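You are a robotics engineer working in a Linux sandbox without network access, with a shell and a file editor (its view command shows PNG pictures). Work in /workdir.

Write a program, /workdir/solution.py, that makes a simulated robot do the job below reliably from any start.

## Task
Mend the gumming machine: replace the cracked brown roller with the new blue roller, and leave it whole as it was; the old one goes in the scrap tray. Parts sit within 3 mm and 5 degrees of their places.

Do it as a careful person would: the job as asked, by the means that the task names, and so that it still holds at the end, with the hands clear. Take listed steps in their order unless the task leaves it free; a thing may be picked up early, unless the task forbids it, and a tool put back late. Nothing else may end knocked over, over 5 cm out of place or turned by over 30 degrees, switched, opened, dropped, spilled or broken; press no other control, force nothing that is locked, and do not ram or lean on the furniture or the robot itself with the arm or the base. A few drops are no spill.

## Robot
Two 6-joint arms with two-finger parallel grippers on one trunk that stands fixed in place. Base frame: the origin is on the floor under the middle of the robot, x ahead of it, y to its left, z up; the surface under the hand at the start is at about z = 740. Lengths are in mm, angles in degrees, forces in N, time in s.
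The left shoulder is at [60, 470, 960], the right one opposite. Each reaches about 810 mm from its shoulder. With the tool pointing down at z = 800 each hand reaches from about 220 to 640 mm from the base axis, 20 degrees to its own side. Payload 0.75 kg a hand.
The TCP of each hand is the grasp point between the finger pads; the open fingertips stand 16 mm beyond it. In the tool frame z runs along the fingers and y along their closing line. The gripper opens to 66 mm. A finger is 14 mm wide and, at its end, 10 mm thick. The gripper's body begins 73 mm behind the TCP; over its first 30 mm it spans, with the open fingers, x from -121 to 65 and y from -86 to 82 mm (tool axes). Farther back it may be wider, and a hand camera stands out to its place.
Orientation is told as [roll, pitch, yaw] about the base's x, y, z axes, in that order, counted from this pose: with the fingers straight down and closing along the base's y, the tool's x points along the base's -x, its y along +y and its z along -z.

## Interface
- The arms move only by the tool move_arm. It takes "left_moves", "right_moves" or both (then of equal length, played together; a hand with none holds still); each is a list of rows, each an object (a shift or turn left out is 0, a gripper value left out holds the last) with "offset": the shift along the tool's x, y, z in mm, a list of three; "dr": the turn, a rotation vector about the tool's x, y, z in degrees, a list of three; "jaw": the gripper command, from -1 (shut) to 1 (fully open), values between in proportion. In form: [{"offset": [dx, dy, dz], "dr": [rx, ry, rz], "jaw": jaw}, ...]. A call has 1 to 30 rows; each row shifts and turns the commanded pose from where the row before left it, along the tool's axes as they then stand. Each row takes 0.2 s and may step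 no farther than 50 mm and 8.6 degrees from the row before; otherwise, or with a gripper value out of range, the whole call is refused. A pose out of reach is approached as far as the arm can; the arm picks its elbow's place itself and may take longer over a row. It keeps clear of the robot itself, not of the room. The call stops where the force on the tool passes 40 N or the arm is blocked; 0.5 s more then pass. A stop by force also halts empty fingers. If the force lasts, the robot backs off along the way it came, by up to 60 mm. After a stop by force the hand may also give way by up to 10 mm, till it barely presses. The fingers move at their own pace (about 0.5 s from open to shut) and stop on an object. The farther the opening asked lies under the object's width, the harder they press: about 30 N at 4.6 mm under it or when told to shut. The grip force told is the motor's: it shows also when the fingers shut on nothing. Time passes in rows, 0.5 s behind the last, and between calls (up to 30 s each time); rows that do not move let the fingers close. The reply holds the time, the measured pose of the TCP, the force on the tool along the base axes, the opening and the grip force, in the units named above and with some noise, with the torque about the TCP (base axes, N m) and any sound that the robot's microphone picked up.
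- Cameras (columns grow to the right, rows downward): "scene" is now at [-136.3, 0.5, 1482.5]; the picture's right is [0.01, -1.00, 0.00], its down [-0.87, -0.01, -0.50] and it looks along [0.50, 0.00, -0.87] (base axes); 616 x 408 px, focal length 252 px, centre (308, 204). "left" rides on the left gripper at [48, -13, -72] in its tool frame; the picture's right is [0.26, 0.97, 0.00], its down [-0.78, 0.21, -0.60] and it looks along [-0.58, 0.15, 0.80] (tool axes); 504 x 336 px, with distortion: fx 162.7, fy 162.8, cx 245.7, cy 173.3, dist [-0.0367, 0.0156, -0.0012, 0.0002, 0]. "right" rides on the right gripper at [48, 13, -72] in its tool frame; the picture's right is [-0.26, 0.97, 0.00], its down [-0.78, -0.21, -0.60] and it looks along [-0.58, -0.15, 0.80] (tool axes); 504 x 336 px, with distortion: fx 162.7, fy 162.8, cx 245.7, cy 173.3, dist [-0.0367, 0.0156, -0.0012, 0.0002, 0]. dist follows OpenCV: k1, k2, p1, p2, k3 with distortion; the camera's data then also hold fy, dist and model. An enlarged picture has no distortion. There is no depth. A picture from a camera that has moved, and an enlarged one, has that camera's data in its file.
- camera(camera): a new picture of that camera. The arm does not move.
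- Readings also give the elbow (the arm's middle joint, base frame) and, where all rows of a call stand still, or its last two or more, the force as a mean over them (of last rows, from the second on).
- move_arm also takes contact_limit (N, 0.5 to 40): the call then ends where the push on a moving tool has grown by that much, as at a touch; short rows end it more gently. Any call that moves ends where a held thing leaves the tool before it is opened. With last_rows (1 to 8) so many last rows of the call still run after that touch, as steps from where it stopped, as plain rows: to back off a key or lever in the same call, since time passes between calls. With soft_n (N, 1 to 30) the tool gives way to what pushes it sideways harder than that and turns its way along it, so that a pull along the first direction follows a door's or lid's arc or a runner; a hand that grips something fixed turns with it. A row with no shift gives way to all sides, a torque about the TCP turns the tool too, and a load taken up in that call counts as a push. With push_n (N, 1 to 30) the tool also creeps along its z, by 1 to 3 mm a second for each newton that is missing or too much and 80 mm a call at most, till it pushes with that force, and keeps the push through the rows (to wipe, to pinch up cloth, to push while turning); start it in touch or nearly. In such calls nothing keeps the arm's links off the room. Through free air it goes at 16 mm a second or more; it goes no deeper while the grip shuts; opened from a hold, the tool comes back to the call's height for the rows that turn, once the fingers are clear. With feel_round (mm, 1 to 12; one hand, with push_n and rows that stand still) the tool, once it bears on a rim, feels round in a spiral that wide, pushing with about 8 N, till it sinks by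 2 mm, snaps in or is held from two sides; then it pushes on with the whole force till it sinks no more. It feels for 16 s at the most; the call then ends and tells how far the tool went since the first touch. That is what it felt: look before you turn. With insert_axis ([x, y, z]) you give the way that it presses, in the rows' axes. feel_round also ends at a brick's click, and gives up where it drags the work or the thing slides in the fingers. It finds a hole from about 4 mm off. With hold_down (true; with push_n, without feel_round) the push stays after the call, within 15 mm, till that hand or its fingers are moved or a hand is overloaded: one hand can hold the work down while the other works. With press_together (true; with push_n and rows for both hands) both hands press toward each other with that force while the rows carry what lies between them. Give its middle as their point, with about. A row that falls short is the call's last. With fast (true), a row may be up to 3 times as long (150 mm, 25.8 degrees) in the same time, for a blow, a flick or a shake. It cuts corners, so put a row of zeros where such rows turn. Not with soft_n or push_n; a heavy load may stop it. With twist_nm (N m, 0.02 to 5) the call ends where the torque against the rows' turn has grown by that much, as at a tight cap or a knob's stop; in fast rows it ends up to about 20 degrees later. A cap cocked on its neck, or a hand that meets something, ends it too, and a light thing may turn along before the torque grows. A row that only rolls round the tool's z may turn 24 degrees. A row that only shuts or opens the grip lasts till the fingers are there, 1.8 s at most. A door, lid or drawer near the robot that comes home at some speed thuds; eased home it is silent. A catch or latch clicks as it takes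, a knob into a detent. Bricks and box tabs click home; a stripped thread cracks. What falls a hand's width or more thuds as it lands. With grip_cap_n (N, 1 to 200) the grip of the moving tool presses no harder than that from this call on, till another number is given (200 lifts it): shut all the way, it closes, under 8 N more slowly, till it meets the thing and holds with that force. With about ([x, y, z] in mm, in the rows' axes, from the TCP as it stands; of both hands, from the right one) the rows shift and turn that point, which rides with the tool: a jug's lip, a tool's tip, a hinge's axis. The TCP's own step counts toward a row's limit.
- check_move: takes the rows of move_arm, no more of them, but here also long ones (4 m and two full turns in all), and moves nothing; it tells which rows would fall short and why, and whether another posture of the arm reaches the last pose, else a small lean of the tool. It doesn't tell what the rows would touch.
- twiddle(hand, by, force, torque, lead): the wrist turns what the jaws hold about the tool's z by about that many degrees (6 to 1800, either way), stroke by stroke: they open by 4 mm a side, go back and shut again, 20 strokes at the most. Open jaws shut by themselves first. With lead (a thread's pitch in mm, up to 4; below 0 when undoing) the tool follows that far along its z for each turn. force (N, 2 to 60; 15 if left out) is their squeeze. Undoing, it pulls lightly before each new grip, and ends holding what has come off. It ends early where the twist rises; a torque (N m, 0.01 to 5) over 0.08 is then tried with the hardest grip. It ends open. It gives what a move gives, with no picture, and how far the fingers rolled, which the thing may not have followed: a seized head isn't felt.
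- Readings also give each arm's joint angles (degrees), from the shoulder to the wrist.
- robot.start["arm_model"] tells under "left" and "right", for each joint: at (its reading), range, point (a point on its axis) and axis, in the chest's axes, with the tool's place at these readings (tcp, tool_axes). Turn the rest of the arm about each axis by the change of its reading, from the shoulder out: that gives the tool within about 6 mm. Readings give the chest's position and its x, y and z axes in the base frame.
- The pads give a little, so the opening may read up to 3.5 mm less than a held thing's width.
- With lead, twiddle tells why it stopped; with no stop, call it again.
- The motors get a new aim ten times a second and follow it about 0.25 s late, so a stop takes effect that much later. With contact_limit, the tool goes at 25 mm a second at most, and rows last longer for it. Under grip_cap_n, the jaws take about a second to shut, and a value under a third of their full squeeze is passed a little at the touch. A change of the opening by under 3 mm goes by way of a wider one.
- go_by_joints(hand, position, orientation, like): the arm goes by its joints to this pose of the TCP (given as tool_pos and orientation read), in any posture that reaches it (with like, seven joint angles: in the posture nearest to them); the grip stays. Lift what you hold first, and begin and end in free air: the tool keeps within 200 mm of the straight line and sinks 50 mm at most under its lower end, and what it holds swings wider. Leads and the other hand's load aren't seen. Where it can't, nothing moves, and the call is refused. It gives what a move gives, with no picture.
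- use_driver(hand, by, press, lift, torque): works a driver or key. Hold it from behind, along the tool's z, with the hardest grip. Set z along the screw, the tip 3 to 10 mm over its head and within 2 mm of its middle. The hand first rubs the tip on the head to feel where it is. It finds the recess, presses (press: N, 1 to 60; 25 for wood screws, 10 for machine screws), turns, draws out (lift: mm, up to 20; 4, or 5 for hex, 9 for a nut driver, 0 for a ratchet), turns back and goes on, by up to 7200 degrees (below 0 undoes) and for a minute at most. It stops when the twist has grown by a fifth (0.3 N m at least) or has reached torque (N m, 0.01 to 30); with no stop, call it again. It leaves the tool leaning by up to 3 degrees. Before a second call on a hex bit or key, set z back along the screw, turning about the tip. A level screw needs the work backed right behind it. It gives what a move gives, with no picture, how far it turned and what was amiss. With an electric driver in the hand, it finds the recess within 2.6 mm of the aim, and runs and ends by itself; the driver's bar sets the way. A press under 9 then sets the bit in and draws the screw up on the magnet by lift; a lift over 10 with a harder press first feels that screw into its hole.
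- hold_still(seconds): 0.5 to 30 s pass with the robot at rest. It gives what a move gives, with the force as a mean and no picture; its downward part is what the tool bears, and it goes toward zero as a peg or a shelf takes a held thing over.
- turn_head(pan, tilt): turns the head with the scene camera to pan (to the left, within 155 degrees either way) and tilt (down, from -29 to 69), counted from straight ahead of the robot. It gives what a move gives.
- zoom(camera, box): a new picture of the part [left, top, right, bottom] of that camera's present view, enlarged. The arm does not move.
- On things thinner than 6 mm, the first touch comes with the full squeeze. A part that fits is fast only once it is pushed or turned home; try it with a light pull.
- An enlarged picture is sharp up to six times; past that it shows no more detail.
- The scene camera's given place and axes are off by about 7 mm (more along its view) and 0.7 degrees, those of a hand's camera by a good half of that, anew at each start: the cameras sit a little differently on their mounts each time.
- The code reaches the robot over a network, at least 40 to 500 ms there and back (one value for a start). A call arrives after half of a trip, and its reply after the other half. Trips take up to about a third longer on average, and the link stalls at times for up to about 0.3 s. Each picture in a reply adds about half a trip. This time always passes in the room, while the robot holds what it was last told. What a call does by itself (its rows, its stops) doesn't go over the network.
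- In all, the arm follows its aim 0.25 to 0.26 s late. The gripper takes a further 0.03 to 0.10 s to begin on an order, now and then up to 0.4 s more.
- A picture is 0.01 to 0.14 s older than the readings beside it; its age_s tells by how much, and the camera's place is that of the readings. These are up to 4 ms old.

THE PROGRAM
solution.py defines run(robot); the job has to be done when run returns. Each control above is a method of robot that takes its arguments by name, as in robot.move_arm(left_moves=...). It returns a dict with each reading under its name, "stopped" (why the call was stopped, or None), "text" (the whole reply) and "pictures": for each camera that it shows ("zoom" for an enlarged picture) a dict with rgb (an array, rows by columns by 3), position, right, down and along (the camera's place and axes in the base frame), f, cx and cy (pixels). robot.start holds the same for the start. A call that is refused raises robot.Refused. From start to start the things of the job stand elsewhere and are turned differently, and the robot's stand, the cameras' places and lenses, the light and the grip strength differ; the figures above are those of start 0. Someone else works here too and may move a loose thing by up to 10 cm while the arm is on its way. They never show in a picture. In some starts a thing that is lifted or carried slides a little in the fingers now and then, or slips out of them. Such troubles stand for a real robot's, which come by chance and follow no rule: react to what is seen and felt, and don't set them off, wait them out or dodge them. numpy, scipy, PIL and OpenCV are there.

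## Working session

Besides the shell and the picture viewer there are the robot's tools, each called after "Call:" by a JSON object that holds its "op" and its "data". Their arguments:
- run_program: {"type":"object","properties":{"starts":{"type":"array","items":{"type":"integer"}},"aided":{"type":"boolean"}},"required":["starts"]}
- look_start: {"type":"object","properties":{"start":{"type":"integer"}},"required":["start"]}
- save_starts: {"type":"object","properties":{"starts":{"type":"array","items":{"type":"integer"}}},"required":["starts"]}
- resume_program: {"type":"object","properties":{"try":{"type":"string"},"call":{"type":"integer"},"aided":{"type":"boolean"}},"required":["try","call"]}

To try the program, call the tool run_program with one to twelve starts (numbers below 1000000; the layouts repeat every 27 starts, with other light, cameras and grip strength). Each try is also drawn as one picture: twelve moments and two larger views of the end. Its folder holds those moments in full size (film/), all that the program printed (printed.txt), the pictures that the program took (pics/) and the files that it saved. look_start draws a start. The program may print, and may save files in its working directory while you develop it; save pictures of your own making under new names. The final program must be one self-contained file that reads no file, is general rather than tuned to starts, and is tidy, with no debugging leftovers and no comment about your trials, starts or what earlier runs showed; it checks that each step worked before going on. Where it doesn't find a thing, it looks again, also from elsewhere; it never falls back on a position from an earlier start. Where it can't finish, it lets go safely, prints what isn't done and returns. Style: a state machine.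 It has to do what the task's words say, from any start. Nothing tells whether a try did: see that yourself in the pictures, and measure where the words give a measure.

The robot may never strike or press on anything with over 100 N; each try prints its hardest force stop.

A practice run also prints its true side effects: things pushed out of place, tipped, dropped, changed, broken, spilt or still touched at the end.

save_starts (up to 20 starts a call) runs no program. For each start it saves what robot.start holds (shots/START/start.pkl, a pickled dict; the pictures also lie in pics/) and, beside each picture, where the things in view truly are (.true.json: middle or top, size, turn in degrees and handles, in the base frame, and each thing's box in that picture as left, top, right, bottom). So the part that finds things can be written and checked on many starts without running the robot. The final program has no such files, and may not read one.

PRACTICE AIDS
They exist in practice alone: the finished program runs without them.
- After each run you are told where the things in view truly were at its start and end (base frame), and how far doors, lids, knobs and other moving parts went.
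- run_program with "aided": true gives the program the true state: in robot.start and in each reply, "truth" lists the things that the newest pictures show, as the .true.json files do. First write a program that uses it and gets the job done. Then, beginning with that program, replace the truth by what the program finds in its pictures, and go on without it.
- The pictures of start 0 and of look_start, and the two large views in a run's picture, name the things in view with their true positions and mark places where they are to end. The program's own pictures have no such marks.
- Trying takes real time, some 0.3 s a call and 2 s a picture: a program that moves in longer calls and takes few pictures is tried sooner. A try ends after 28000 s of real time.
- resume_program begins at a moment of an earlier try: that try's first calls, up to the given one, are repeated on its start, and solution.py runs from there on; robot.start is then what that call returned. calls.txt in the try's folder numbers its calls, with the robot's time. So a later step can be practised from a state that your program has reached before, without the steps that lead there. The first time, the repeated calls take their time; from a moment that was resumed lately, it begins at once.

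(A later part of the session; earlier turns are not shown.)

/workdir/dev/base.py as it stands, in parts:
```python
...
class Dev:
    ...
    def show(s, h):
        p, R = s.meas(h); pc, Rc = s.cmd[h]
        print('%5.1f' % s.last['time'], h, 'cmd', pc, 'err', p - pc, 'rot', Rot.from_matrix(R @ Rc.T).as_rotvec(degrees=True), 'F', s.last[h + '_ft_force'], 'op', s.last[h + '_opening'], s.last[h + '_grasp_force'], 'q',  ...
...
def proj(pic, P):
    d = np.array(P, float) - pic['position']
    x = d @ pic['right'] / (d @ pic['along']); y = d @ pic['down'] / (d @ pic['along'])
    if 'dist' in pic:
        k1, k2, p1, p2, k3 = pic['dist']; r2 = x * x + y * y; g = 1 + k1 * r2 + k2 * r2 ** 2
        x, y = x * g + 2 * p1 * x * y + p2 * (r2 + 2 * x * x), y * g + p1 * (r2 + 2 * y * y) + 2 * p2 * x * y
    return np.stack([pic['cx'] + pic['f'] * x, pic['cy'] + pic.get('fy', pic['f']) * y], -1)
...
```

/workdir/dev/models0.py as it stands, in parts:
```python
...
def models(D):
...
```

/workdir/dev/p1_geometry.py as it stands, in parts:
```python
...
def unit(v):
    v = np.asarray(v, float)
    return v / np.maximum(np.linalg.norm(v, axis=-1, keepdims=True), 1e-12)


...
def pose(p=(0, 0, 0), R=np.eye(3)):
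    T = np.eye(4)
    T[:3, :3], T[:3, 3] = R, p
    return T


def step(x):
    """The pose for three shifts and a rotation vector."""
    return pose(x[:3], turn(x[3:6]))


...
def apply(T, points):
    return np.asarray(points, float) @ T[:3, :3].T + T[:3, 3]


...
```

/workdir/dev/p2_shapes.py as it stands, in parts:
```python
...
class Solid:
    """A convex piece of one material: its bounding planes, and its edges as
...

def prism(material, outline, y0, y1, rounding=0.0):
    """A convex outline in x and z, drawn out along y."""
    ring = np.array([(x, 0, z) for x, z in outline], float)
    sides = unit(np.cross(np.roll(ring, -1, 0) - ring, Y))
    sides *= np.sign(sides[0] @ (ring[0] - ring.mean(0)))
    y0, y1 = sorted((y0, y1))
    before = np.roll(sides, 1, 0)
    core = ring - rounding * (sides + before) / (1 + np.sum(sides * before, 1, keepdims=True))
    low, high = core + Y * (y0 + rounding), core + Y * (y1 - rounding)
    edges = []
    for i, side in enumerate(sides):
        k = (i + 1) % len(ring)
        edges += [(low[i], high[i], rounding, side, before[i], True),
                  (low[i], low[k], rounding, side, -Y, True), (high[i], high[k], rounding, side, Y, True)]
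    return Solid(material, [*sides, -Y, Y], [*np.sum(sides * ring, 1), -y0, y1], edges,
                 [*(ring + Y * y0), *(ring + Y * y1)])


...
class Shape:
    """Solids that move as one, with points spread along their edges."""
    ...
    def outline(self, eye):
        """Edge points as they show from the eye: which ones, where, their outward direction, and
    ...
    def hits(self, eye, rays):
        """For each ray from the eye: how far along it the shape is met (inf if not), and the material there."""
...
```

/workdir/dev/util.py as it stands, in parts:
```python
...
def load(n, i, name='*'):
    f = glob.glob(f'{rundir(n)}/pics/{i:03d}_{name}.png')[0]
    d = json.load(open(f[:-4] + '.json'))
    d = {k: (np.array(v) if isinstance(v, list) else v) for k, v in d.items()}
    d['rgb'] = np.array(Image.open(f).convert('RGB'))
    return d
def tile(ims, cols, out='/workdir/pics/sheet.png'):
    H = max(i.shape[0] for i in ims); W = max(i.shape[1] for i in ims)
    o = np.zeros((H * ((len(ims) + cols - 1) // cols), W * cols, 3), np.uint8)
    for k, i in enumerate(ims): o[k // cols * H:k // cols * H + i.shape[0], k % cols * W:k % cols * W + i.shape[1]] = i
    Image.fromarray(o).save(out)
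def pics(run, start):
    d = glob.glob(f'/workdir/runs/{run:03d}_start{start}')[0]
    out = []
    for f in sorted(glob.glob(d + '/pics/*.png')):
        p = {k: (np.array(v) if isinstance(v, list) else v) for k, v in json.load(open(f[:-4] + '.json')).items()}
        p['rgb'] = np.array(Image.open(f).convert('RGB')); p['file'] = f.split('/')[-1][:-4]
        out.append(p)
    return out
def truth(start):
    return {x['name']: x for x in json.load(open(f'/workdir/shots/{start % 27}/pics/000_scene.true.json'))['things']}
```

View /workdir/pics/sheet.png

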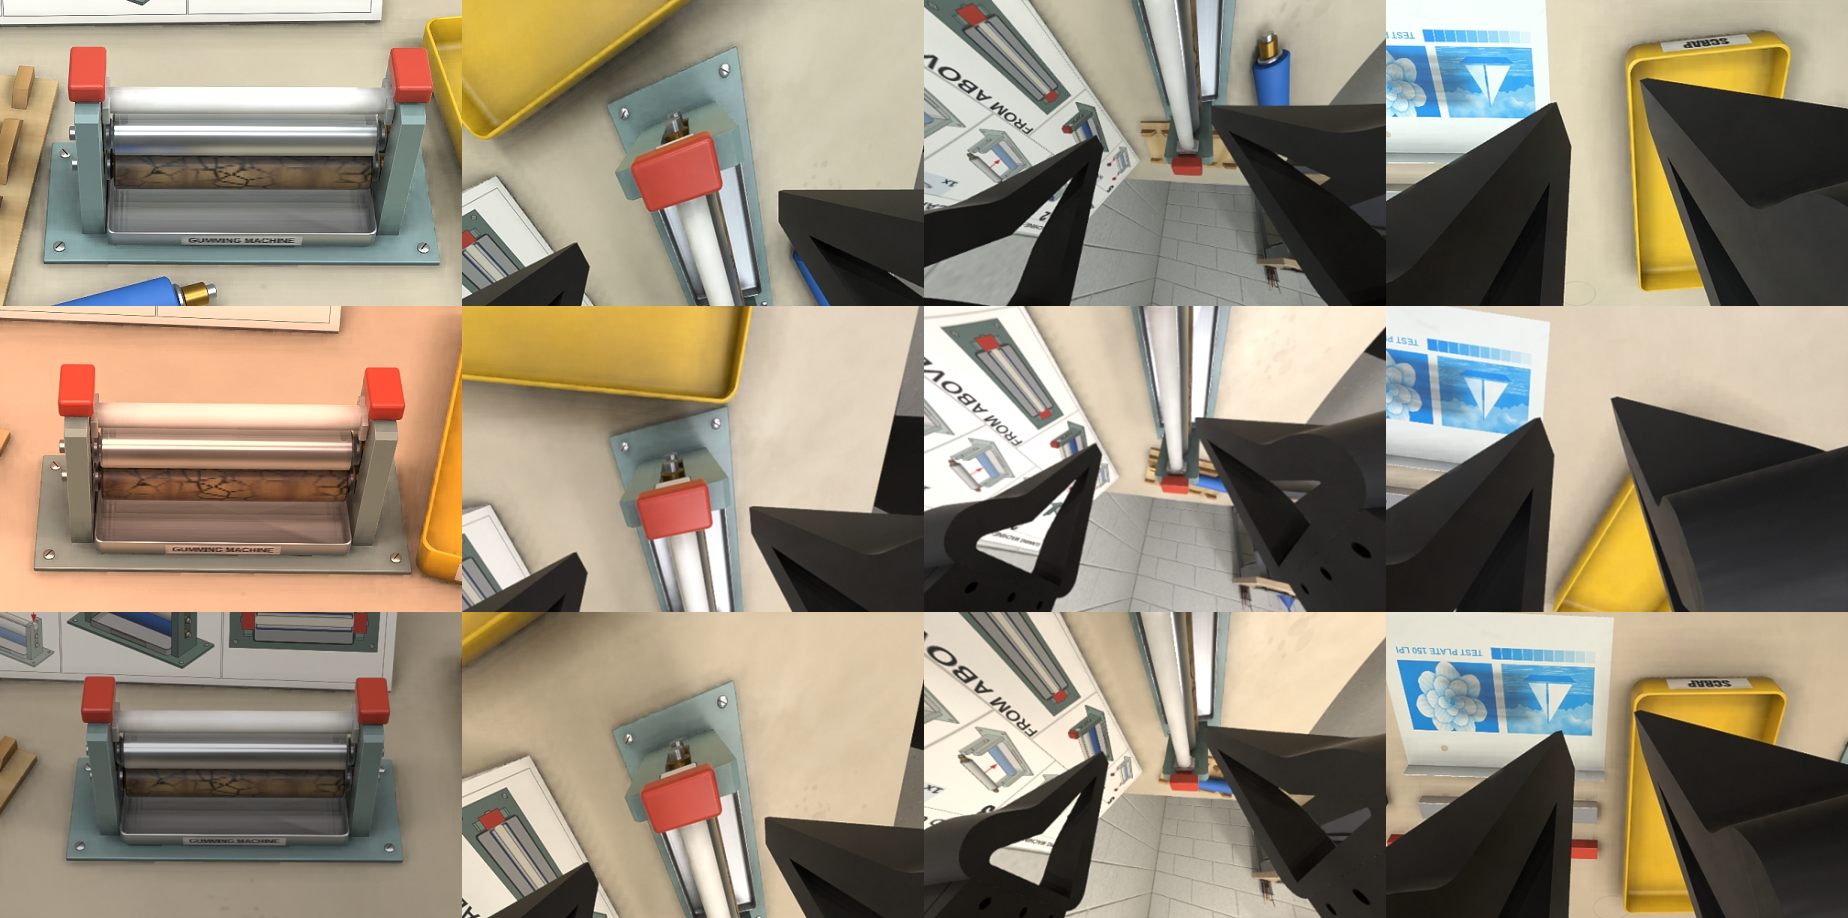

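```bash
cd /workdir; cat > dev/p4_vision.py <<'EOF'


# ---------------------------------------------------------------- pictures

def ramp(value, zero, one):
    return np.clip((value - zero) / (one - zero), 0, 1)


def tones(rgb):
    """Redness, yellowness and log brightness of colours that are given relative to the bench's."""
    log = np.log(np.maximum(rgb, 0) + 0.03)
    return log[..., 0] - log[..., 1], log[..., 1] - log[..., 2], log.mean(-1)


def likeness(material, rgb):
    """How well colours (relative to the bench's) suit a material, from 0 to 1."""
    red, yellow, light = tones(rgb)
    lit = ramp(light, -1.7, -1.35)
    if material == 'red':
        return ramp(red, 0.35, 0.7) * ramp(yellow, 0.6, 0.4)
    if material == 'blue':
        return ramp(red, -0.2, -0.4) * ramp(yellow, -0.3, -0.5) * ramp(light, -2.2, -1.9)
    if material == 'green':
        return ramp(red, -0.10, -0.18) * ramp(yellow, -0.42, -0.3) * lit
    if material == 'yellow':
        return ramp(yellow, 0.5, 0.9) * ramp(light, -1.3, -1.0)
    if material == 'brass':
        return ramp(yellow, 0.2, 0.5) * ramp(red, 0.7, 0.5)
    if material == 'wood':
        return ramp(yellow, 0.08, 0.18) * ramp(yellow, 0.7, 0.5) * ramp(red, 0.5, 0.35) * lit
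    if material == 'brown':
        return ramp(red + yellow, 0.0, 0.2) * ramp(light, -0.35, -0.6) * ramp(red, 0.7, 0.5) * ramp(yellow, 0.9, 0.7)
    if material == 'black':
        return ramp(light, -0.95, -1.3) * ramp(np.hypot(red + 0.05, yellow + 0.1), 0.3, 0.18)
    return ramp(np.hypot(red + 0.04, yellow + 0.06), 0.3, 0.15) * (lit if material == 'metal' else ramp(light, -1.0, -0.6))


class View:
    """A picture with its lens, its colours taken relative to the bench's."""

    def __init__(self, picture, camera, bench):
        self.camera = camera
        self.rgb = (picture['rgb'] / np.asarray(bench)).astype(np.float32)
        self.size = np.array(self.rgb.shape[1::-1])
        self.f = np.array([picture['f'], picture.get('fy', picture['f'])])
        self.centre = np.array([picture['cx'], picture['cy']]) - 0.5
        self.dist = picture.get('dist', np.zeros(5))
        u, _, vt = np.linalg.svd(np.c_[picture['right'], picture['down'], picture['along']])
        self.told = pose(picture['position'], u @ vt)

    def pixels(self, points):
        """Where points in the camera's frame show."""
        depth = np.maximum(points[..., 2], 1.0)
        x, y = points[..., 0] / depth, points[..., 1] / depth
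        if np.any(self.dist):
            k1, k2, p1, p2 = self.dist[:4]
            r2 = np.minimum(x * x + y * y, 4.0)
            gain = 1 + k1 * r2 + k2 * r2 * r2
            x, y = x * gain + 2 * p1 * x * y + p2 * (r2 + 2 * x * x), y * gain + p1 * (r2 + 2 * y * y) + 2 * p2 * x * y
        return np.stack([x, y], -1) * self.f + self.centre

    def inside(self, pixels, margin=3):
        return np.all((pixels >= margin) & (pixels <= self.size - 1 - margin), -1)


def sample(image, pixels):
    """The image's values at an array of pixel places."""
    spots = pixels.reshape(-1, 2).astype(np.float32)
    padded = np.zeros((-(-len(spots) // 1024) * 1024, 2), np.float32)
    padded[:len(spots)] = spots
    values = cv2.remap(image, padded.reshape(-1, 1024, 2), None, cv2.INTER_LINEAR, borderMode=cv2.BORDER_REPLICATE)
    return values.reshape(len(padded), -1)[:len(spots)].reshape(pixels.shape[:-1] + image.shape[2:])


# ---------------------------------------------------------------- fitting models to pictures

COLOURED = ('red', 'blue', 'green', 'yellow', 'brass', 'wood', 'brown', 'black')


class Edges:
    """The edge points of some shapes that a view should show, and how they move with a fit's unknowns."""

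    def __init__(self, view, shapes, fitted, frames, nudged):
        self.view = view
        to_camera = inv(frames[view.camera])
        found = []
        for name in fitted:
            shape, T = shapes[name], to_camera @ frames[name]
            index, point, outward, rim = shape.outline(inv(T)[:3, 3])
            place = apply(T, point)
            keep = (place[:, 2] > 15) & view.inside(view.pixels(place))
            index, point, place = index[keep], point[keep], place[keep]
            rates = [(apply(inv(other[view.camera]) @ other[name], point) - place) / 1e-3 for other in nudged]
            found.append((place, outward[keep] @ T[:3, :3].T, shape.tangent[index] @ T[:3, :3].T, rim[keep],
                          shape.material[index], shape.length[index], np.full(len(index), name, 'U12'),
                          np.stack(rates, -1)))
        place, outward, tangent, rim, material, length, owner, rate = map(np.concatenate, zip(*found))
        gap = outward * np.maximum(place[:, 2:] / view.f[0], 0.8)
        rays = np.vstack([place - gap, place + gap])
        reach, seen = np.full(len(rays), np.inf), np.full(len(rays), '', 'U8')
        for name, shape in shapes.items():
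            T = inv(frames[name]) @ frames[view.camera]
            t, what = shape.hits(T[:3, 3], rays @ T[:3, :3].T)
            seen = np.where(t < reach, what, seen)
            reach = np.minimum(t, reach)
        ahead = ((1 - reach) * np.linalg.norm(rays, axis=1)).reshape(2, -1)
        within, beyond = seen.reshape(2, -1)
        keep = (within == material) & (ahead[0] < 7) & (ahead[1] < 3)
        keep &= ~(rim & (beyond == material) & (ahead[1] > -4))
        pixel = view.pixels(place)
        run = (view.pixels(place + 0.1 * tangent) - pixel) * 10 * length[:, None]
        keep &= np.linalg.norm(run, axis=1) > 0.7
        normal = unit(run) @ [[0, 1], [-1, 0]]
        normal *= np.where(np.sum((view.pixels(place + 0.1 * outward) - pixel) * normal, 1) < 0, -1, 1)[:, None]
        self.place, self.rate, self.pixel = place[keep], rate[keep], pixel[keep]
        self.normal, self.run = normal[keep], run[keep]
        self.material, self.beyond, self.owner = material[keep], beyond[keep], owner[keep]
        self.weight = np.clip(np.linalg.norm(self.run, axis=1) / 6, 0.2, 1)
        self.contrasted = (self.material != self.beyond) & np.isin(self.material, COLOURED)
        moved = view.pixels(self.place[:, None] + 1e-3 * self.rate.transpose(0, 2, 1)) - self.pixel[:, None]
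        self.slope = np.einsum('nkc,nc->nk', moved, self.normal) / 1e-3
        self.spread = np.linalg.norm(moved, axis=2) / 1e-3

    def rough_scores(self, changes, blur):
        """For each change of the unknowns: how well coloured outlines meet the picture, blurred by so many pixels."""
        scores = np.zeros(len(changes))
        for material in set(self.material[self.contrasted]):
            index = np.flatnonzero(self.contrasted & (self.material == material))
            index = index[::-(-len(index) // 150)]
            share = self.weight[self.contrasted & (self.material == material)].sum() ** 0.5
            pixel = self.view.pixels(self.place[index] + np.einsum('nck,pk->pnc', self.rate[index], changes))
            chance = cv2.GaussianBlur(likeness(material, self.view.rgb).astype(np.float32), (0, 0), blur * 0.6)
            gap = self.normal[index] * blur
            gain = (sample(chance, pixel - gap) - sample(chance, pixel + gap)) * self.view.inside(pixel, 0)
            scores += gain @ self.weight[index] * share / self.weight[index].sum()
        return scores

    def evidence(self, reach):
        """Offsets along each point's normal, in pixels, and how much like its edge the picture looks at each."""
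        pitch = np.maximum(reach / 20, 0.5)[:, None]
        offsets = np.arange(-26, 27) * pitch
        line = self.pixel[:, None] + offsets[..., None] * self.normal[:, None]
        run = self.run * np.minimum(1, 12 / np.linalg.norm(self.run, axis=1, keepdims=True))
        colour = sum(sample(self.view.rgb, line + share * run[:, None]) for share in (-0.4, -0.2, 0, 0.2, 0.4)) / 5
        rise = ndimage.gaussian_filter1d(colour, 1.5, axis=1, order=1)
        level = ndimage.gaussian_filter1d(colour.mean(2), 4, axis=1) + 0.3
        contrast = np.linalg.norm(rise, axis=2) * 5 / level
        inner, outer = np.roll(colour, 4, 1), np.roll(colour, -4, 1)
        suits = np.ones_like(contrast)
        for material in set(self.material):
            rows = self.material == material
            within = likeness(material, inner[rows])
            without = likeness(material, outer[rows])
            same = (self.beyond[rows] == material)[:, None]
            if material in COLOURED:
                suits[rows] = np.where(same, 0.5 * within * without, np.clip(1.5 * (within - without), 0, 1))
            else:
                suits[rows] = 0.7 * within
            if material != 'black':
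                suits[rows] *= 1 - 0.8 * likeness('black', outer[rows])
        for material in set(self.beyond) & set(COLOURED):
            rows = (self.beyond == material) & (self.material != material)
            suits[rows] *= 0.4 + 0.6 * likeness(material, outer[rows])
        valid = self.view.inside(line, 2) & (np.abs(offsets) <= np.maximum(reach, 2)[:, None])
        self.hidden = (self.material != 'black') & (likeness('black', inner[:, 26]) > 0.5)
        return offsets, contrast * valid, contrast / (contrast + 0.12) * suits * valid

    def matches(self, reach):
        """The best edge near each point: its offset in pixels and its quality."""
        offsets, contrast, score = self.evidence(reach)
        left, right = np.roll(contrast, 1, 1), np.roll(contrast, -1, 1)
        peak = (contrast >= left) & (contrast > right) & (left > 0) & (right > 0)
        near = np.exp(-0.5 * (offsets / np.maximum(0.6 * reach, 1.5)[:, None]) ** 2)
        best = np.argmax(score * peak * near, 1)
        at = np.arange(len(best)), best
        shift = 0.5 * (left[at] - right[at]) / np.minimum(left[at] - 2 * contrast[at] + right[at], -1e-9)
        return offsets[at] + np.clip(shift, -0.5, 0.5) * (offsets[:, 1] - offsets[:, 0]), (score * peak)[at]


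class Fit:
    """Fits unknowns x (each with a prior spread about 0) so that the shapes meet the views.
    place(x) gives the pose of each shape and each camera by name; shapes that aren't fitted only hide others."""

    def __init__(self, views, shapes, fitted, place, spread, rough=True):
        self.views, self.shapes, self.fitted = views, shapes, fitted
        self.spread = np.asarray(spread, float)
        self.place = lambda u: place(u * self.spread)
        self.u = np.zeros(len(self.spread))
        self.random = np.random.default_rng(0)
        scatter = np.eye(len(self.u))
        if rough:
            scatter = self.search_colours(scatter)
        self.search_edges(scatter)
        self.refine()
        self.x = self.u * self.spread
        self.frames = place(self.x)

    def edges(self):
        frames = self.place(self.u)
        nudged = [self.place(self.u + 1e-3 * d) for d in np.eye(len(self.u))]
        sets = [Edges(view, self.shapes, self.fitted, frames, nudged) for view in self.views]
        return [e for e in sets if len(e.pixel)]

    def anneal(self, score, scatter, mean, count=400):
        """One round of a random search: the mean and scatter of the best changes tried."""
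        tried = mean + self.random.standard_normal((count, len(self.u))) @ scatter.T
        tried[0] = mean
        value = score(tried)
        value -= 0.01 * np.ptp(value) * np.sum((self.u + tried) ** 2, 1) / np.sqrt(len(self.u))
        best = tried[np.argsort(-value)[:count // 12]]
        centre = np.average(best, 0, np.linspace(1, 0.1, len(best)))
        return centre, np.linalg.cholesky(0.65 * np.cov(best.T).reshape(len(mean), -1) + 0.35 * scatter @ scatter.T)

    def search_colours(self, scatter):
        scatter = scatter * 1.3
        for _ in range(3):
            sets, mean = self.edges(), np.zeros(len(self.u))
            for _ in range(4):
                blurs = [np.clip(0.6 * np.median(np.linalg.norm(e.slope @ scatter, axis=1)), 1.5, 14) for e in sets]
                mean, scatter = self.anneal(
                    lambda tried: sum((e.rough_scores(tried, b) for e, b in zip(sets, blurs)), np.zeros(len(tried))),
                    scatter, mean)
            self.u = self.u + mean
        return np.linalg.cholesky(2 * scatter @ scatter.T + 0.01 * np.eye(len(self.u)))

    def search_edges(self, scatter):
        sets, mean = self.edges(), np.zeros(len(self.u))
        if not sets:
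            return
        slope, weight = np.vstack([e.slope for e in sets]), np.concatenate([e.weight for e in sets])
        reach = np.clip(3 * np.linalg.norm(slope @ scatter, axis=1), 4, 40)
        parts = np.split(reach, np.cumsum([len(e.pixel) for e in sets])[:-1])
        offsets, _, table = map(np.vstack, zip(*[e.evidence(r) for e, r in zip(sets, parts)]))
        pitch, rows = offsets[:, 1] - offsets[:, 0], np.arange(len(table))
        for blur in (4, 4, 3, 3, 2, 2, 1.5, 1.5, 1, 1, 1, 1):
            soft = ndimage.gaussian_filter1d(table, blur, axis=1, mode='constant')

            def score(tried):
                return soft[rows, np.clip(np.rint(tried @ slope.T / pitch).astype(int) + 26, 0, 52)] @ weight
            mean, scatter = self.anneal(score, scatter, mean)
        self.u = self.u + mean

    def refine(self):
        self.information, self.support, self.count = np.eye(len(self.u)), {}, {}
        for width in (8, 5, 3.5):
            sets = self.sets = self.edges()
            if not sets:
                return
            offset, quality = map(np.concatenate, zip(*[e.matches(np.full(len(e.pixel), width)) for e in sets]))
            slope, weight = np.vstack([e.slope for e in sets]), np.concatenate([e.weight for e in sets])
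            noise = np.concatenate([np.hypot(0.6, 0.25 * e.view.f[0] / e.place[:, 2]) for e in sets])
            change = np.zeros(len(self.u))
            for scale in (width / 2, width / 3, 1.2, 1, 1):
                miss = (offset - slope @ change) / noise
                trust = weight * quality / (1 + (miss / scale) ** 2) ** 2 / noise ** 2 / 2
                self.information = slope.T @ (slope * trust[:, None]) + np.eye(len(self.u))
                change = np.linalg.solve(self.information, slope.T @ (trust * offset) - self.u)
            self.u = self.u + change
        self.miss, self.quality = offset - slope @ change, quality
        met = ramp(quality, 0.05, 0.3) * ramp(np.abs(self.miss) / noise, 3, 1.5)
        owner, shown = np.concatenate([e.owner for e in sets]), weight * ~np.concatenate([e.hidden for e in sets])
        for name in self.fitted:
            self.count[name] = float(shown[owner == name].sum())
            self.support[name] = float((met * shown)[owner == name].sum() / (self.count[name] + 2))
EOF
cat >> dev/util.py <<'EOF'
def draw(fit, k=0, up=1.0):
    n = 0
    for e in fit.sets:
        if e.view is fit.views[k]: break
        n += len(e.pixel)
    v = fit.views[k]
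    im = np.clip(v.rgb * [200, 185, 165], 0, 255).astype(np.uint8)
    im = cv2.resize(im, None, fx=up, fy=up, interpolation=cv2.INTER_CUBIC)
    if not fit.sets or e.view is not v: return im
    for i, (p, r) in enumerate(zip(e.pixel, e.run)):
        good = fit.quality[n + i] > .12 and abs(fit.miss[n + i]) < 1.5
        c = (0, 255, 0) if good else (0, 120, 255) if e.hidden[i] else (255, 0, 255)
        a, b = ((p + .5 - .25 * r) * up - .5) * 16, ((p + .5 + .25 * r) * up - .5) * 16
        cv2.line(im, tuple(a.astype(int)), tuple(b.astype(int)), c, 1, cv2.LINE_AA, 4)
    return im
EOF
cat > /tmp/t.py <<'EOF'
import sys,time; sys.path.insert(0,'/workdir/dev')
from util import *
for f in ('p1_geometry','p2_shapes','models0','p4_vision'): exec(open(f'/workdir/dev/{f}.py').read())
np.set_printoptions(precision=1,suppress=True,linewidth=150)
def bench(p,M):
    v=View(p,'c',[1,1,1]); g=np.array([(x,y,0) for x in range(-110,111,8) for y in range(-180,181,8) if abs(x)>62 or abs(y)>145])
    px=v.pixels(apply(inv(v.told)@M,g)); c=sample(v.rgb,px[v.inside(px)]); c=c[c.mean(1)>90]
    return np.median(c,0)
sh=models(D0); del sh['blue']
def fitpic(p,M,sh,hand):
    v=View(p,'c',bench(p,M)); C=v.told
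    piv=pose(C[:3,3]+(60*C[:3,2] if hand else 0*Z))
    def place(x):
        d={k:M@SEAT[k] for k in sh}; d['c']=piv@step(x)@inv(piv)@C; return d
    return Fit([v],sh,list(sh),place,[9,9,9,3,3,3] if hand else [5,5,6,.5,.5,.5])
if __name__=='__main__':
    ims=[]
    for s in (7,9):
        P=pics(5,s); M=pose(np.array(truth(s)['steel roller']['centre'])-[0,0,79])
        for i in (4,7,9):
            t=time.time(); F=fitpic(P[i],M,sh,i!=4); print(s,P[i]['file'],F.x,{k:round(v,2) for k,v in F.support.items()},round(time.time()-t,1))
            ims.append(draw(F,0,1.0 if i==4 else 1.22))
    tile(ims,3)
EOF
cp /tmp/t.py dev/fit0.py; python3 /tmp/t.py
```

```text
7 006_zoom [ 1.1  2.3 -2.4  0.2  0.4  0.4] {'frame': 0.7, 'brown': 0.65, 'steel': 0.58, 'pipe': 0.86, 'capL': 0.64, 'capR': 0.67} 0.9
7 011_zoom [  2.   14.2 -10.    1.3  -2.8  -3.9] {'frame': 0.79, 'brown': 0.76, 'steel': 0.72, 'pipe': 0.93, 'capL': 0.0, 'capR': 0.95} 0.6
7 016_zoom [ 1.9 15.8 -2.6  2.2 -1.7 -3.6] {'frame': 0.8, 'brown': 0.85, 'steel': 0.8, 'pipe': 0.86, 'capL': 0.71, 'capR': 0.0} 0.6
9 006_zoom [-2.4 -2.   1.4 -0.5  0.1  0.4] {'frame': 0.82, 'brown': 0.68, 'steel': 0.67, 'pipe': 0.87, 'capL': 0.41, 'capR': 0.58} 0.9
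9 011_zoom [ 0.8  0.4  0.1 -1.4 -0.   2.9] {'frame': 0.79, 'brown': 0.17, 'steel': 0.61, 'pipe': 0.88, 'capL': 0.0, 'capR': 0.88} 0.6
9 016_zoom [-0.4 -1.   0.1 -2.3 -1.   2.9] {'frame': 0.82, 'brown': 0.88, 'steel': 0.85, 'pipe': 0.83, 'capL': 0.58, 'capR': 0.0} 0.6
```

View /workdir/pics/sheet.png

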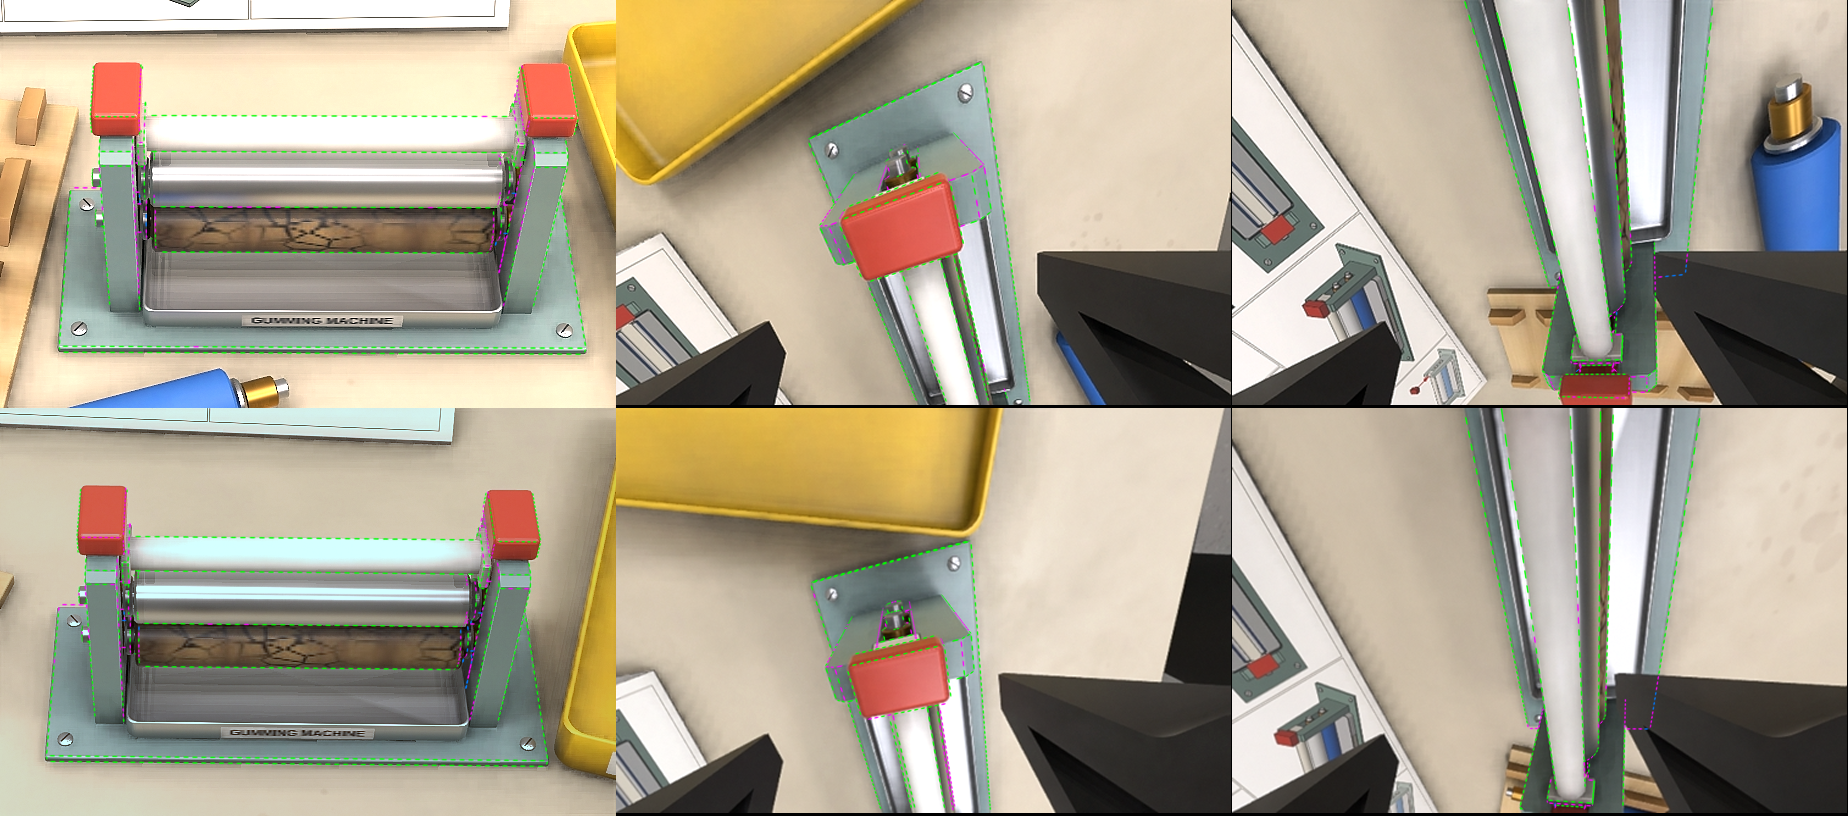

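```bash
cd /workdir; python3 - <<'EOF'
s=open('dev/p2_shapes.py').read()
a=s.index('def prism'); b=s.index('def box')
s=s[:a]+'''def loft(material, low, high, rounding=0.0):
    """The convex solid between two outlines with the same number of corners."""
    low, high = np.array(low, float), np.array(high, float)
    count, middle = len(low), (low.mean(0) + high.mean(0)) / 2
    anchors = np.vstack([low, low[0], high[0]])
    normals = unit(np.vstack([np.cross(np.roll(low, -1, 0) - low, high - low),
                              *[np.cross(ring[1] - ring[0], ring[2] - ring[1]) for ring in (low, high)]]))
    normals *= np.sign(np.sum(normals * (anchors - middle), 1, keepdims=True))
    offsets = np.sum(normals * anchors, 1)

    def corner(side, end):
        faces = [(side - 1) % count, side % count, count + end]
        return np.linalg.solve(normals[faces], offsets[faces] - rounding)

    edges = []
    for i in range(count):
        edges.append((corner(i, 0), corner(i, 1), rounding, normals[i], normals[(i - 1) % count], True))
        edges += [(corner(i, end), corner(i + 1, end), rounding, normals[i], normals[count + end], True)
                  for end in (0, 1)]
    return Solid(material, normals, offsets, edges, [*low, *high])


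def prism(material, outline, y0, y1, rounding=0.0):
    """A convex outline in x and z, drawn out along y."""
    return loft(material, *[[(x, y, z) for x, z in outline] for y in (y0, y1)], rounding)


'''+s[b:]
open('dev/p2_shapes.py','w').write(s)
s=open('dev/p4_vision.py').read()
s=s.replace('''        self.rgb = (picture['rgb'] / np.asarray(bench)).astype(np.float32)
''','''        self.rgb = (picture['rgb'] / np.asarray(bench)).astype(np.float32)
        self.rgb = np.where(picture['rgb'] > 249, self.rgb.max(2, keepdims=True), self.rgb)
''')
open('dev/p4_vision.py','w').write(s)
EOF
cat > dev/bundle.py <<'EOF'
from scipy.spatial import cKDTree
def bundle(fits, make, D, keys, prior=3.0):
    """one Gauss-Newton step on the dims; make(D)-> shapes dict"""
    base = make(D); alt = []
    for k in keys:
        D2 = dict(D); D2[k] += 0.01; alt.append(make(D2))
    H = np.eye(len(keys)) / prior ** 2; g = np.zeros(len(keys))
    for F in fits:
        n = 0; Js = []; A = []; W = []
        frames = F.frames
        F.sets = F.edges(); R = []
        for e in F.sets:
            off, q = e.matches(np.full(len(e.pixel), 5.0))
            J = np.zeros((len(e.pixel), len(keys)))
            for name in set(e.owner):
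                T = inv(frames[e.view.camera]) @ frames[name]; rows = e.owner == name
                for j, sh in enumerate(alt):
                    P = apply(T, sh[name].outline(inv(T)[:3, 3])[1])
                    d, i = cKDTree(P).query(e.place[rows])
                    J[rows, j] = np.where(d < 0.05, np.sum((e.view.pixels(P[i]) - e.pixel[rows]) * e.normal[rows], 1) / 0.01, 0)
            noise = np.hypot(0.6, 0.25 * e.view.f[0] / e.place[:, 2])
            Js.append(J); A.append(e.slope); R.append(off); W.append(e.weight * q / (1 + (off / noise / 2.5) ** 2) ** 2 / noise ** 2)
        if not Js: continue
        J, A, R, W = np.vstack(Js), np.vstack(A), np.concatenate(R), np.concatenate(W)
        Haa = A.T @ (A * W[:, None]) + np.eye(A.shape[1]); Haj = A.T @ (J * W[:, None]); ga = A.T @ (W * R) - F.u
        H += J.T @ (J * W[:, None]) - Haj.T @ np.linalg.solve(Haa, Haj)
        g += J.T @ (W * R) - Haj.T @ np.linalg.solve(Haa, ga)
    d = np.linalg.solve(H, g); sd = np.sqrt(np.diag(np.linalg.inv(H)))
    D = dict(D)
    for k, x in zip(keys, d): D[k] = D[k] + float(x)
    return D, dict(zip(keys, sd))
EOF
cat > /tmp/t.py <<'EOF'
import sys,time; sys.path.insert(0,'/workdir/dev')
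from util import *
for f in ('p1_geometry','p2_shapes','models0','p4_vision','bundle'): exec(open(f'/workdir/dev/{f}.py').read())
np.set_printoptions(precision=1,suppress=True,linewidth=150)
def mount(h):
    s=-1 if h=='left' else 1
    p=np.array([48,13*s,-72.]); z=unit([-48,-13*s,66]); x=unit(np.cross(z,Z)); x*=np.sign(x[1])
    return pose(p,np.c_[x,np.cross(z,x),z])
print(mount('left').round(2).T[:3,:3].tolist())
G=dict(zt=16,wa0=3,wb0=3,wa1=10,wb1=10,y0=0,t0=2,t1=14,o=0)
def make(G):
    g=type('G',(),G); out={}
    for s in (1,-1):
        so=loft('black',[(g.wa0,s*g.y0,g.zt),(-g.wb0,s*g.y0,g.zt),(-g.wb0,s*g.t0,g.zt),(g.wa0,s*g.t0,g.zt)],[(g.wa1,s*g.y0,-14),(-g.wb1,s*g.y0,-14),(-g.wb1,s*g.t1,-14),(g.wa1,s*g.t1,-14)])
        so.edges=[(*e[:5],False) for e in so.edges if max(e[0][2],e[1][2])>0]
        out[f'f{s}']=Shape([so],1.013)
    return out
def fitf(ps,ops,h,sh,rough=True):
    vs=[View(p,f'c{i}',[200,185,165]) for i,p in enumerate(ps)]
    # each picture has own opening: separate far-apart copies of the tool
    def place(x):
        d={}
        for i,op in enumerate(ops):
            B=pose([5000*i,0,0]); d[f'c{i}']=B@step(x)@mount(h)
            for s in (1,-1): d[f'f{s}_{i}']=B@pose([0,s*op/2,0])
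        return d
    return Fit(vs,sh,list(sh),place,[2.5,2.5,2.5,.25,.25,.25],rough)
def make2(G):
    m=make(G); return {f'{k}_{i}':m[k] for k in m for i in range(2)}
import re
data=[]
for s in (1,3,6,7,9,10,17,18):
    P=pics(5,s); ops=re.findall(r'(left|right) cmd \[ 250.*op ([\d.]+)',open(f'/workdir/runs/005_start{s}/printed.txt').read())
    for h,idx in (('right',(10,11)),('left',(-2,-1))):
        o=[float(b) for a,b in ops if a==h][-2:]
        data.append(([P[i] for i in idx],o,h))
for it in range(6):
    sh=make2(G); fits=[fitf(*d,sh) for d in data]
    G,sd=bundle(fits,make2,G,['zt','wa0','wb0','wa1','wb1','y0','t0','t1']); print({k:round(v,2) for k,v in G.items()},np.mean([F.x[:3] for F in fits],0),np.mean([list(F.support.values()) for F in fits]).round(2))
print({k:round(v,2) for k,v in sd.items()})
for F in fits: print(F.x,end=' ')
tile([draw(fits[i],k) for i in (2,3,6) for k in (0,1)],3)
EOF
cp /tmp/t.py dev/fit_finger.py; python3 /tmp/t.py
```

```text
[[0.26, 0.97, -0.0], [-0.77, 0.21, -0.6], [-0.58, 0.16, 0.8]]
{'zt': 15.86, 'wa0': 7.28, 'wb0': 0.52, 'wa1': 13.69, 'wb1': 6.29, 'y0': 0.12, 't0': 1.55, 't1': 14.3, 'o': 0} [-4.5 -0.4 -0.2] 0.63
{'zt': 15.53, 'wa0': 8.01, 'wb0': 1.21, 'wa1': 14.27, 'wb1': 5.42, 'y0': 0.2, 't0': 1.46, 't1': 14.17, 'o': 0} [-0.7 -0.4  0.3] 0.69
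{'zt': 15.42, 'wa0': 8.13, 'wb0': 2.14, 'wa1': 14.41, 'wb1': 5.07, 'y0': 0.27, 't0': 1.44, 't1': 14.02, 'o': 0} [-0.1 -0.4  0.2] 0.73
{'zt': 15.4, 'wa0': 8.13, 'wb0': 2.39, 'wa1': 14.44, 'wb1': 5.09, 'y0': 0.3, 't0': 1.43, 't1': 13.96, 'o': 0} [-0.  -0.4  0.1] 0.76
{'zt': 15.43, 'wa0': 8.12, 'wb0': 2.48, 'wa1': 14.44, 'wb1': 5.15, 'y0': 0.32, 't0': 1.42, 't1': 13.93, 'o': 0} [-0.  -0.4  0.1] 0.77
{'zt': 15.46, 'wa0': 8.11, 'wb0': 2.52, 'wa1': 14.45, 'wb1': 5.2, 'y0': 0.34, 't0': 1.41, 't1': 13.91, 'o': 0} [-0.  -0.4  0.1] 0.77
{'zt': np.float64(0.62), 'wa0': np.float64(0.58), 'wb0': np.float64(0.58), 'wa1': np.float64(0.6), 'wb1': np.float64(0.59), 'y0': np.float64(0.03), 't0': np.float64(0.11), 't1': np.float64(0.31)}
[-6.1  1.7 -0.8 -0.2 -0.3 -0. ] [-3.9 -2.9  1.9  0.1 -0.1  0.3] [ 0.6 -1.4  0.7 -0.1 -0.  -0.2] [ 2.  -2.7 -8.4 -0.1 -0.1  0.2] [ 3.1  0.1 -5.1  0.   0.1  0. ] [ 4.8 -0.6 -2.6 -0.   0.1 -0.1] [-7.1 -4.6  8.   0.1  0.1 -0.1] [-0.3  1.8  4.8 -0.1  0.   0.3] [-1.8  1.5 -1.9 -0.  -0.1  0. ] [ 2.5 -2.6  0.2 -0.1  0.1  0.3] [ 0.6 -2.7 -0.8  0.1 -0.  -0. ] [-1.6  1.9  0.1  0.2  0.1 -0.1] [ 5.9  1.2  0.2 -0.   0.   0.1] [ 1.8  2.4  3.3  0.1  0.  -0. ] [ 3.   1.4 -3.4 -0.   0.2 -0.1] [-4.4 -1.2  5.6  0.2  0.  -0. ] 
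```

View /workdir/pics/sheet.png

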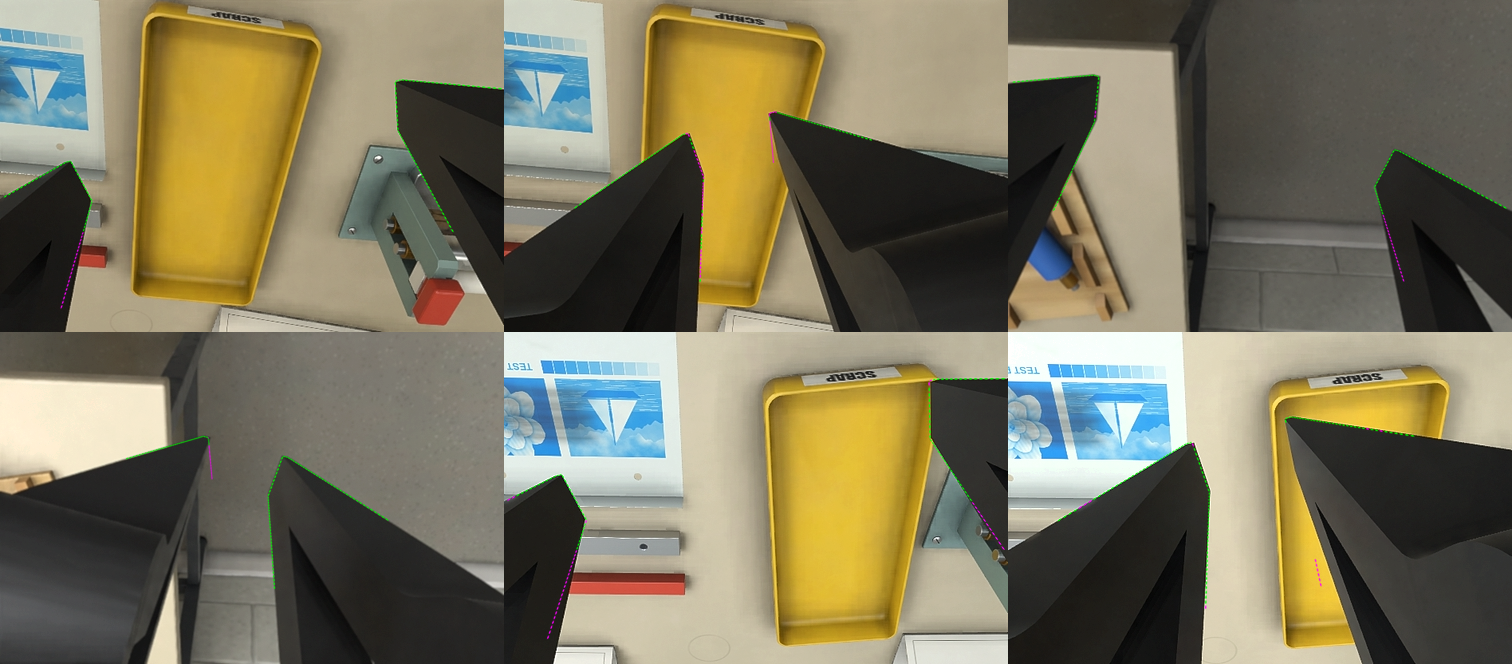

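```bash
cd /workdir; python3 - <<'EOF'
s=open('dev/fit_finger.py').read()
s=s.replace("G=dict(zt=16,wa0=3,wb0=3,wa1=10,wb1=10,y0=0,t0=2,t1=14,o=0)","G=dict(zt=16,wa0=6,wb0=5,wa1=12,wb1=12,y0=0,y1=1.5,t0=1.5,t1=14)")
s=s.replace("[(g.wa1,s*g.y0,-14),(-g.wb1,s*g.y0,-14)","[(g.wa1,s*g.y1,-14),(-g.wb1,s*g.y1,-14)")
s=s.replace("'y0','t0'","'y0','y1','t0'").replace("[2.5,2.5,2.5,.25,.25,.25]","[3,3,3,.25,.25,.25]")
s=s.replace("for it in range(6):","""import pickle
for s in (0,2,4,5,8,11,12,13,14,15,16,19):
    st=pickle.load(open(f'/workdir/shots/{s}/start.pkl','rb'))
    for h in ('left','right'): data.append(([st['pictures'][h]]*2,[st[h+'_opening']]*2,h))
for it in range(5):""")
s=s.replace("for F in fits: print(F.x,end=' ')","print(np.std([F.x for F in fits],0)); print([round(min(F.support.values()),2) for F in fits]);\nfor F in fits[:8]: print(F.x,end=' ')")
s=s.replace("round(v,2) for k,v in sd","round(float(v),2) for k,v in sd")
open('dev/fit_finger.py','w').write(s)
EOF
python3 dev/fit_finger.py
```

```text
[[0.26, 0.97, -0.0], [-0.77, 0.21, -0.6], [-0.58, 0.16, 0.8]]
{'zt': 15.71, 'wa0': 7.83, 'wb0': 2.15, 'wa1': 13.85, 'wb1': 11.99, 'y0': -0.06, 'y1': 2.61, 't0': 1.49, 't1': 14.89} [-2.3 -0.7  0.6] 0.82
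{'zt': 15.72, 'wa0': 7.98, 'wb0': 1.93, 'wa1': 13.99, 'wb1': 12.29, 'y0': -0.06, 'y1': 2.85, 't0': 1.5, 't1': 15.02} [-0.2 -0.7  0.1] 0.84
{'zt': 15.72, 'wa0': 7.99, 'wb0': 1.92, 'wa1': 14.0, 'wb1': 12.4, 'y0': -0.06, 'y1': 2.91, 't0': 1.5, 't1': 15.02} [-0.  -0.7  0.1] 0.84
{'zt': 15.72, 'wa0': 7.99, 'wb0': 1.92, 'wa1': 14.0, 'wb1': 12.46, 'y0': -0.06, 'y1': 2.94, 't0': 1.51, 't1': 15.02} [-0.  -0.7  0.1] 0.84
{'zt': 15.72, 'wa0': 7.99, 'wb0': 1.92, 'wa1': 14.0, 'wb1': 12.49, 'y0': -0.06, 'y1': 2.96, 't0': 1.51, 't1': 15.02} [-0.  -0.7  0.1] 0.84
{'zt': 0.48, 'wa0': 0.46, 'wb0': 0.46, 'wa1': 0.47, 'wb1': 0.49, 'y0': 0.03, 'y1': 0.07, 't0': 0.09, 't1': 0.27}
[3.5 2.7 4.4 0.1 0.1 0.1]
[0.85, 0.69, 0.67, 0.92, 0.58, 0.92, 0.74, 0.93, 0.77, 0.92, 0.26, 0.76, 0.03, 0.91, 0.88, 0.93, 0.9, 0.92, 0.77, 0.03, 0.87, 0.72, 0.88, 0.8, 0.85, 0.89, 0.87, 0.65, 0.89, 0.43, 0.89, 0.67, 0.84, 0.75, 0.86, 0.85, 0.91, 0.82, 0.9, 0.9]
[-6.6  1.7  0.4 -0.  -0.3 -0. ] [-4.3 -3.   3.  -0.1 -0.2  0.3] [ 0.2 -1.4  1.9  0.  -0.  -0.2] [ 1.7 -2.8 -7.5 -0.2 -0.2  0.3] [ 2.8  0.3 -4.5  0.   0.2  0.1] [ 4.5 -0.6 -1.7 -0.1 -0.   0. ] [-7.6 -4.7  9.3  0.1  0.1 -0.1] [-0.8  1.8  6.  -0.1 -0.   0.3] 
```

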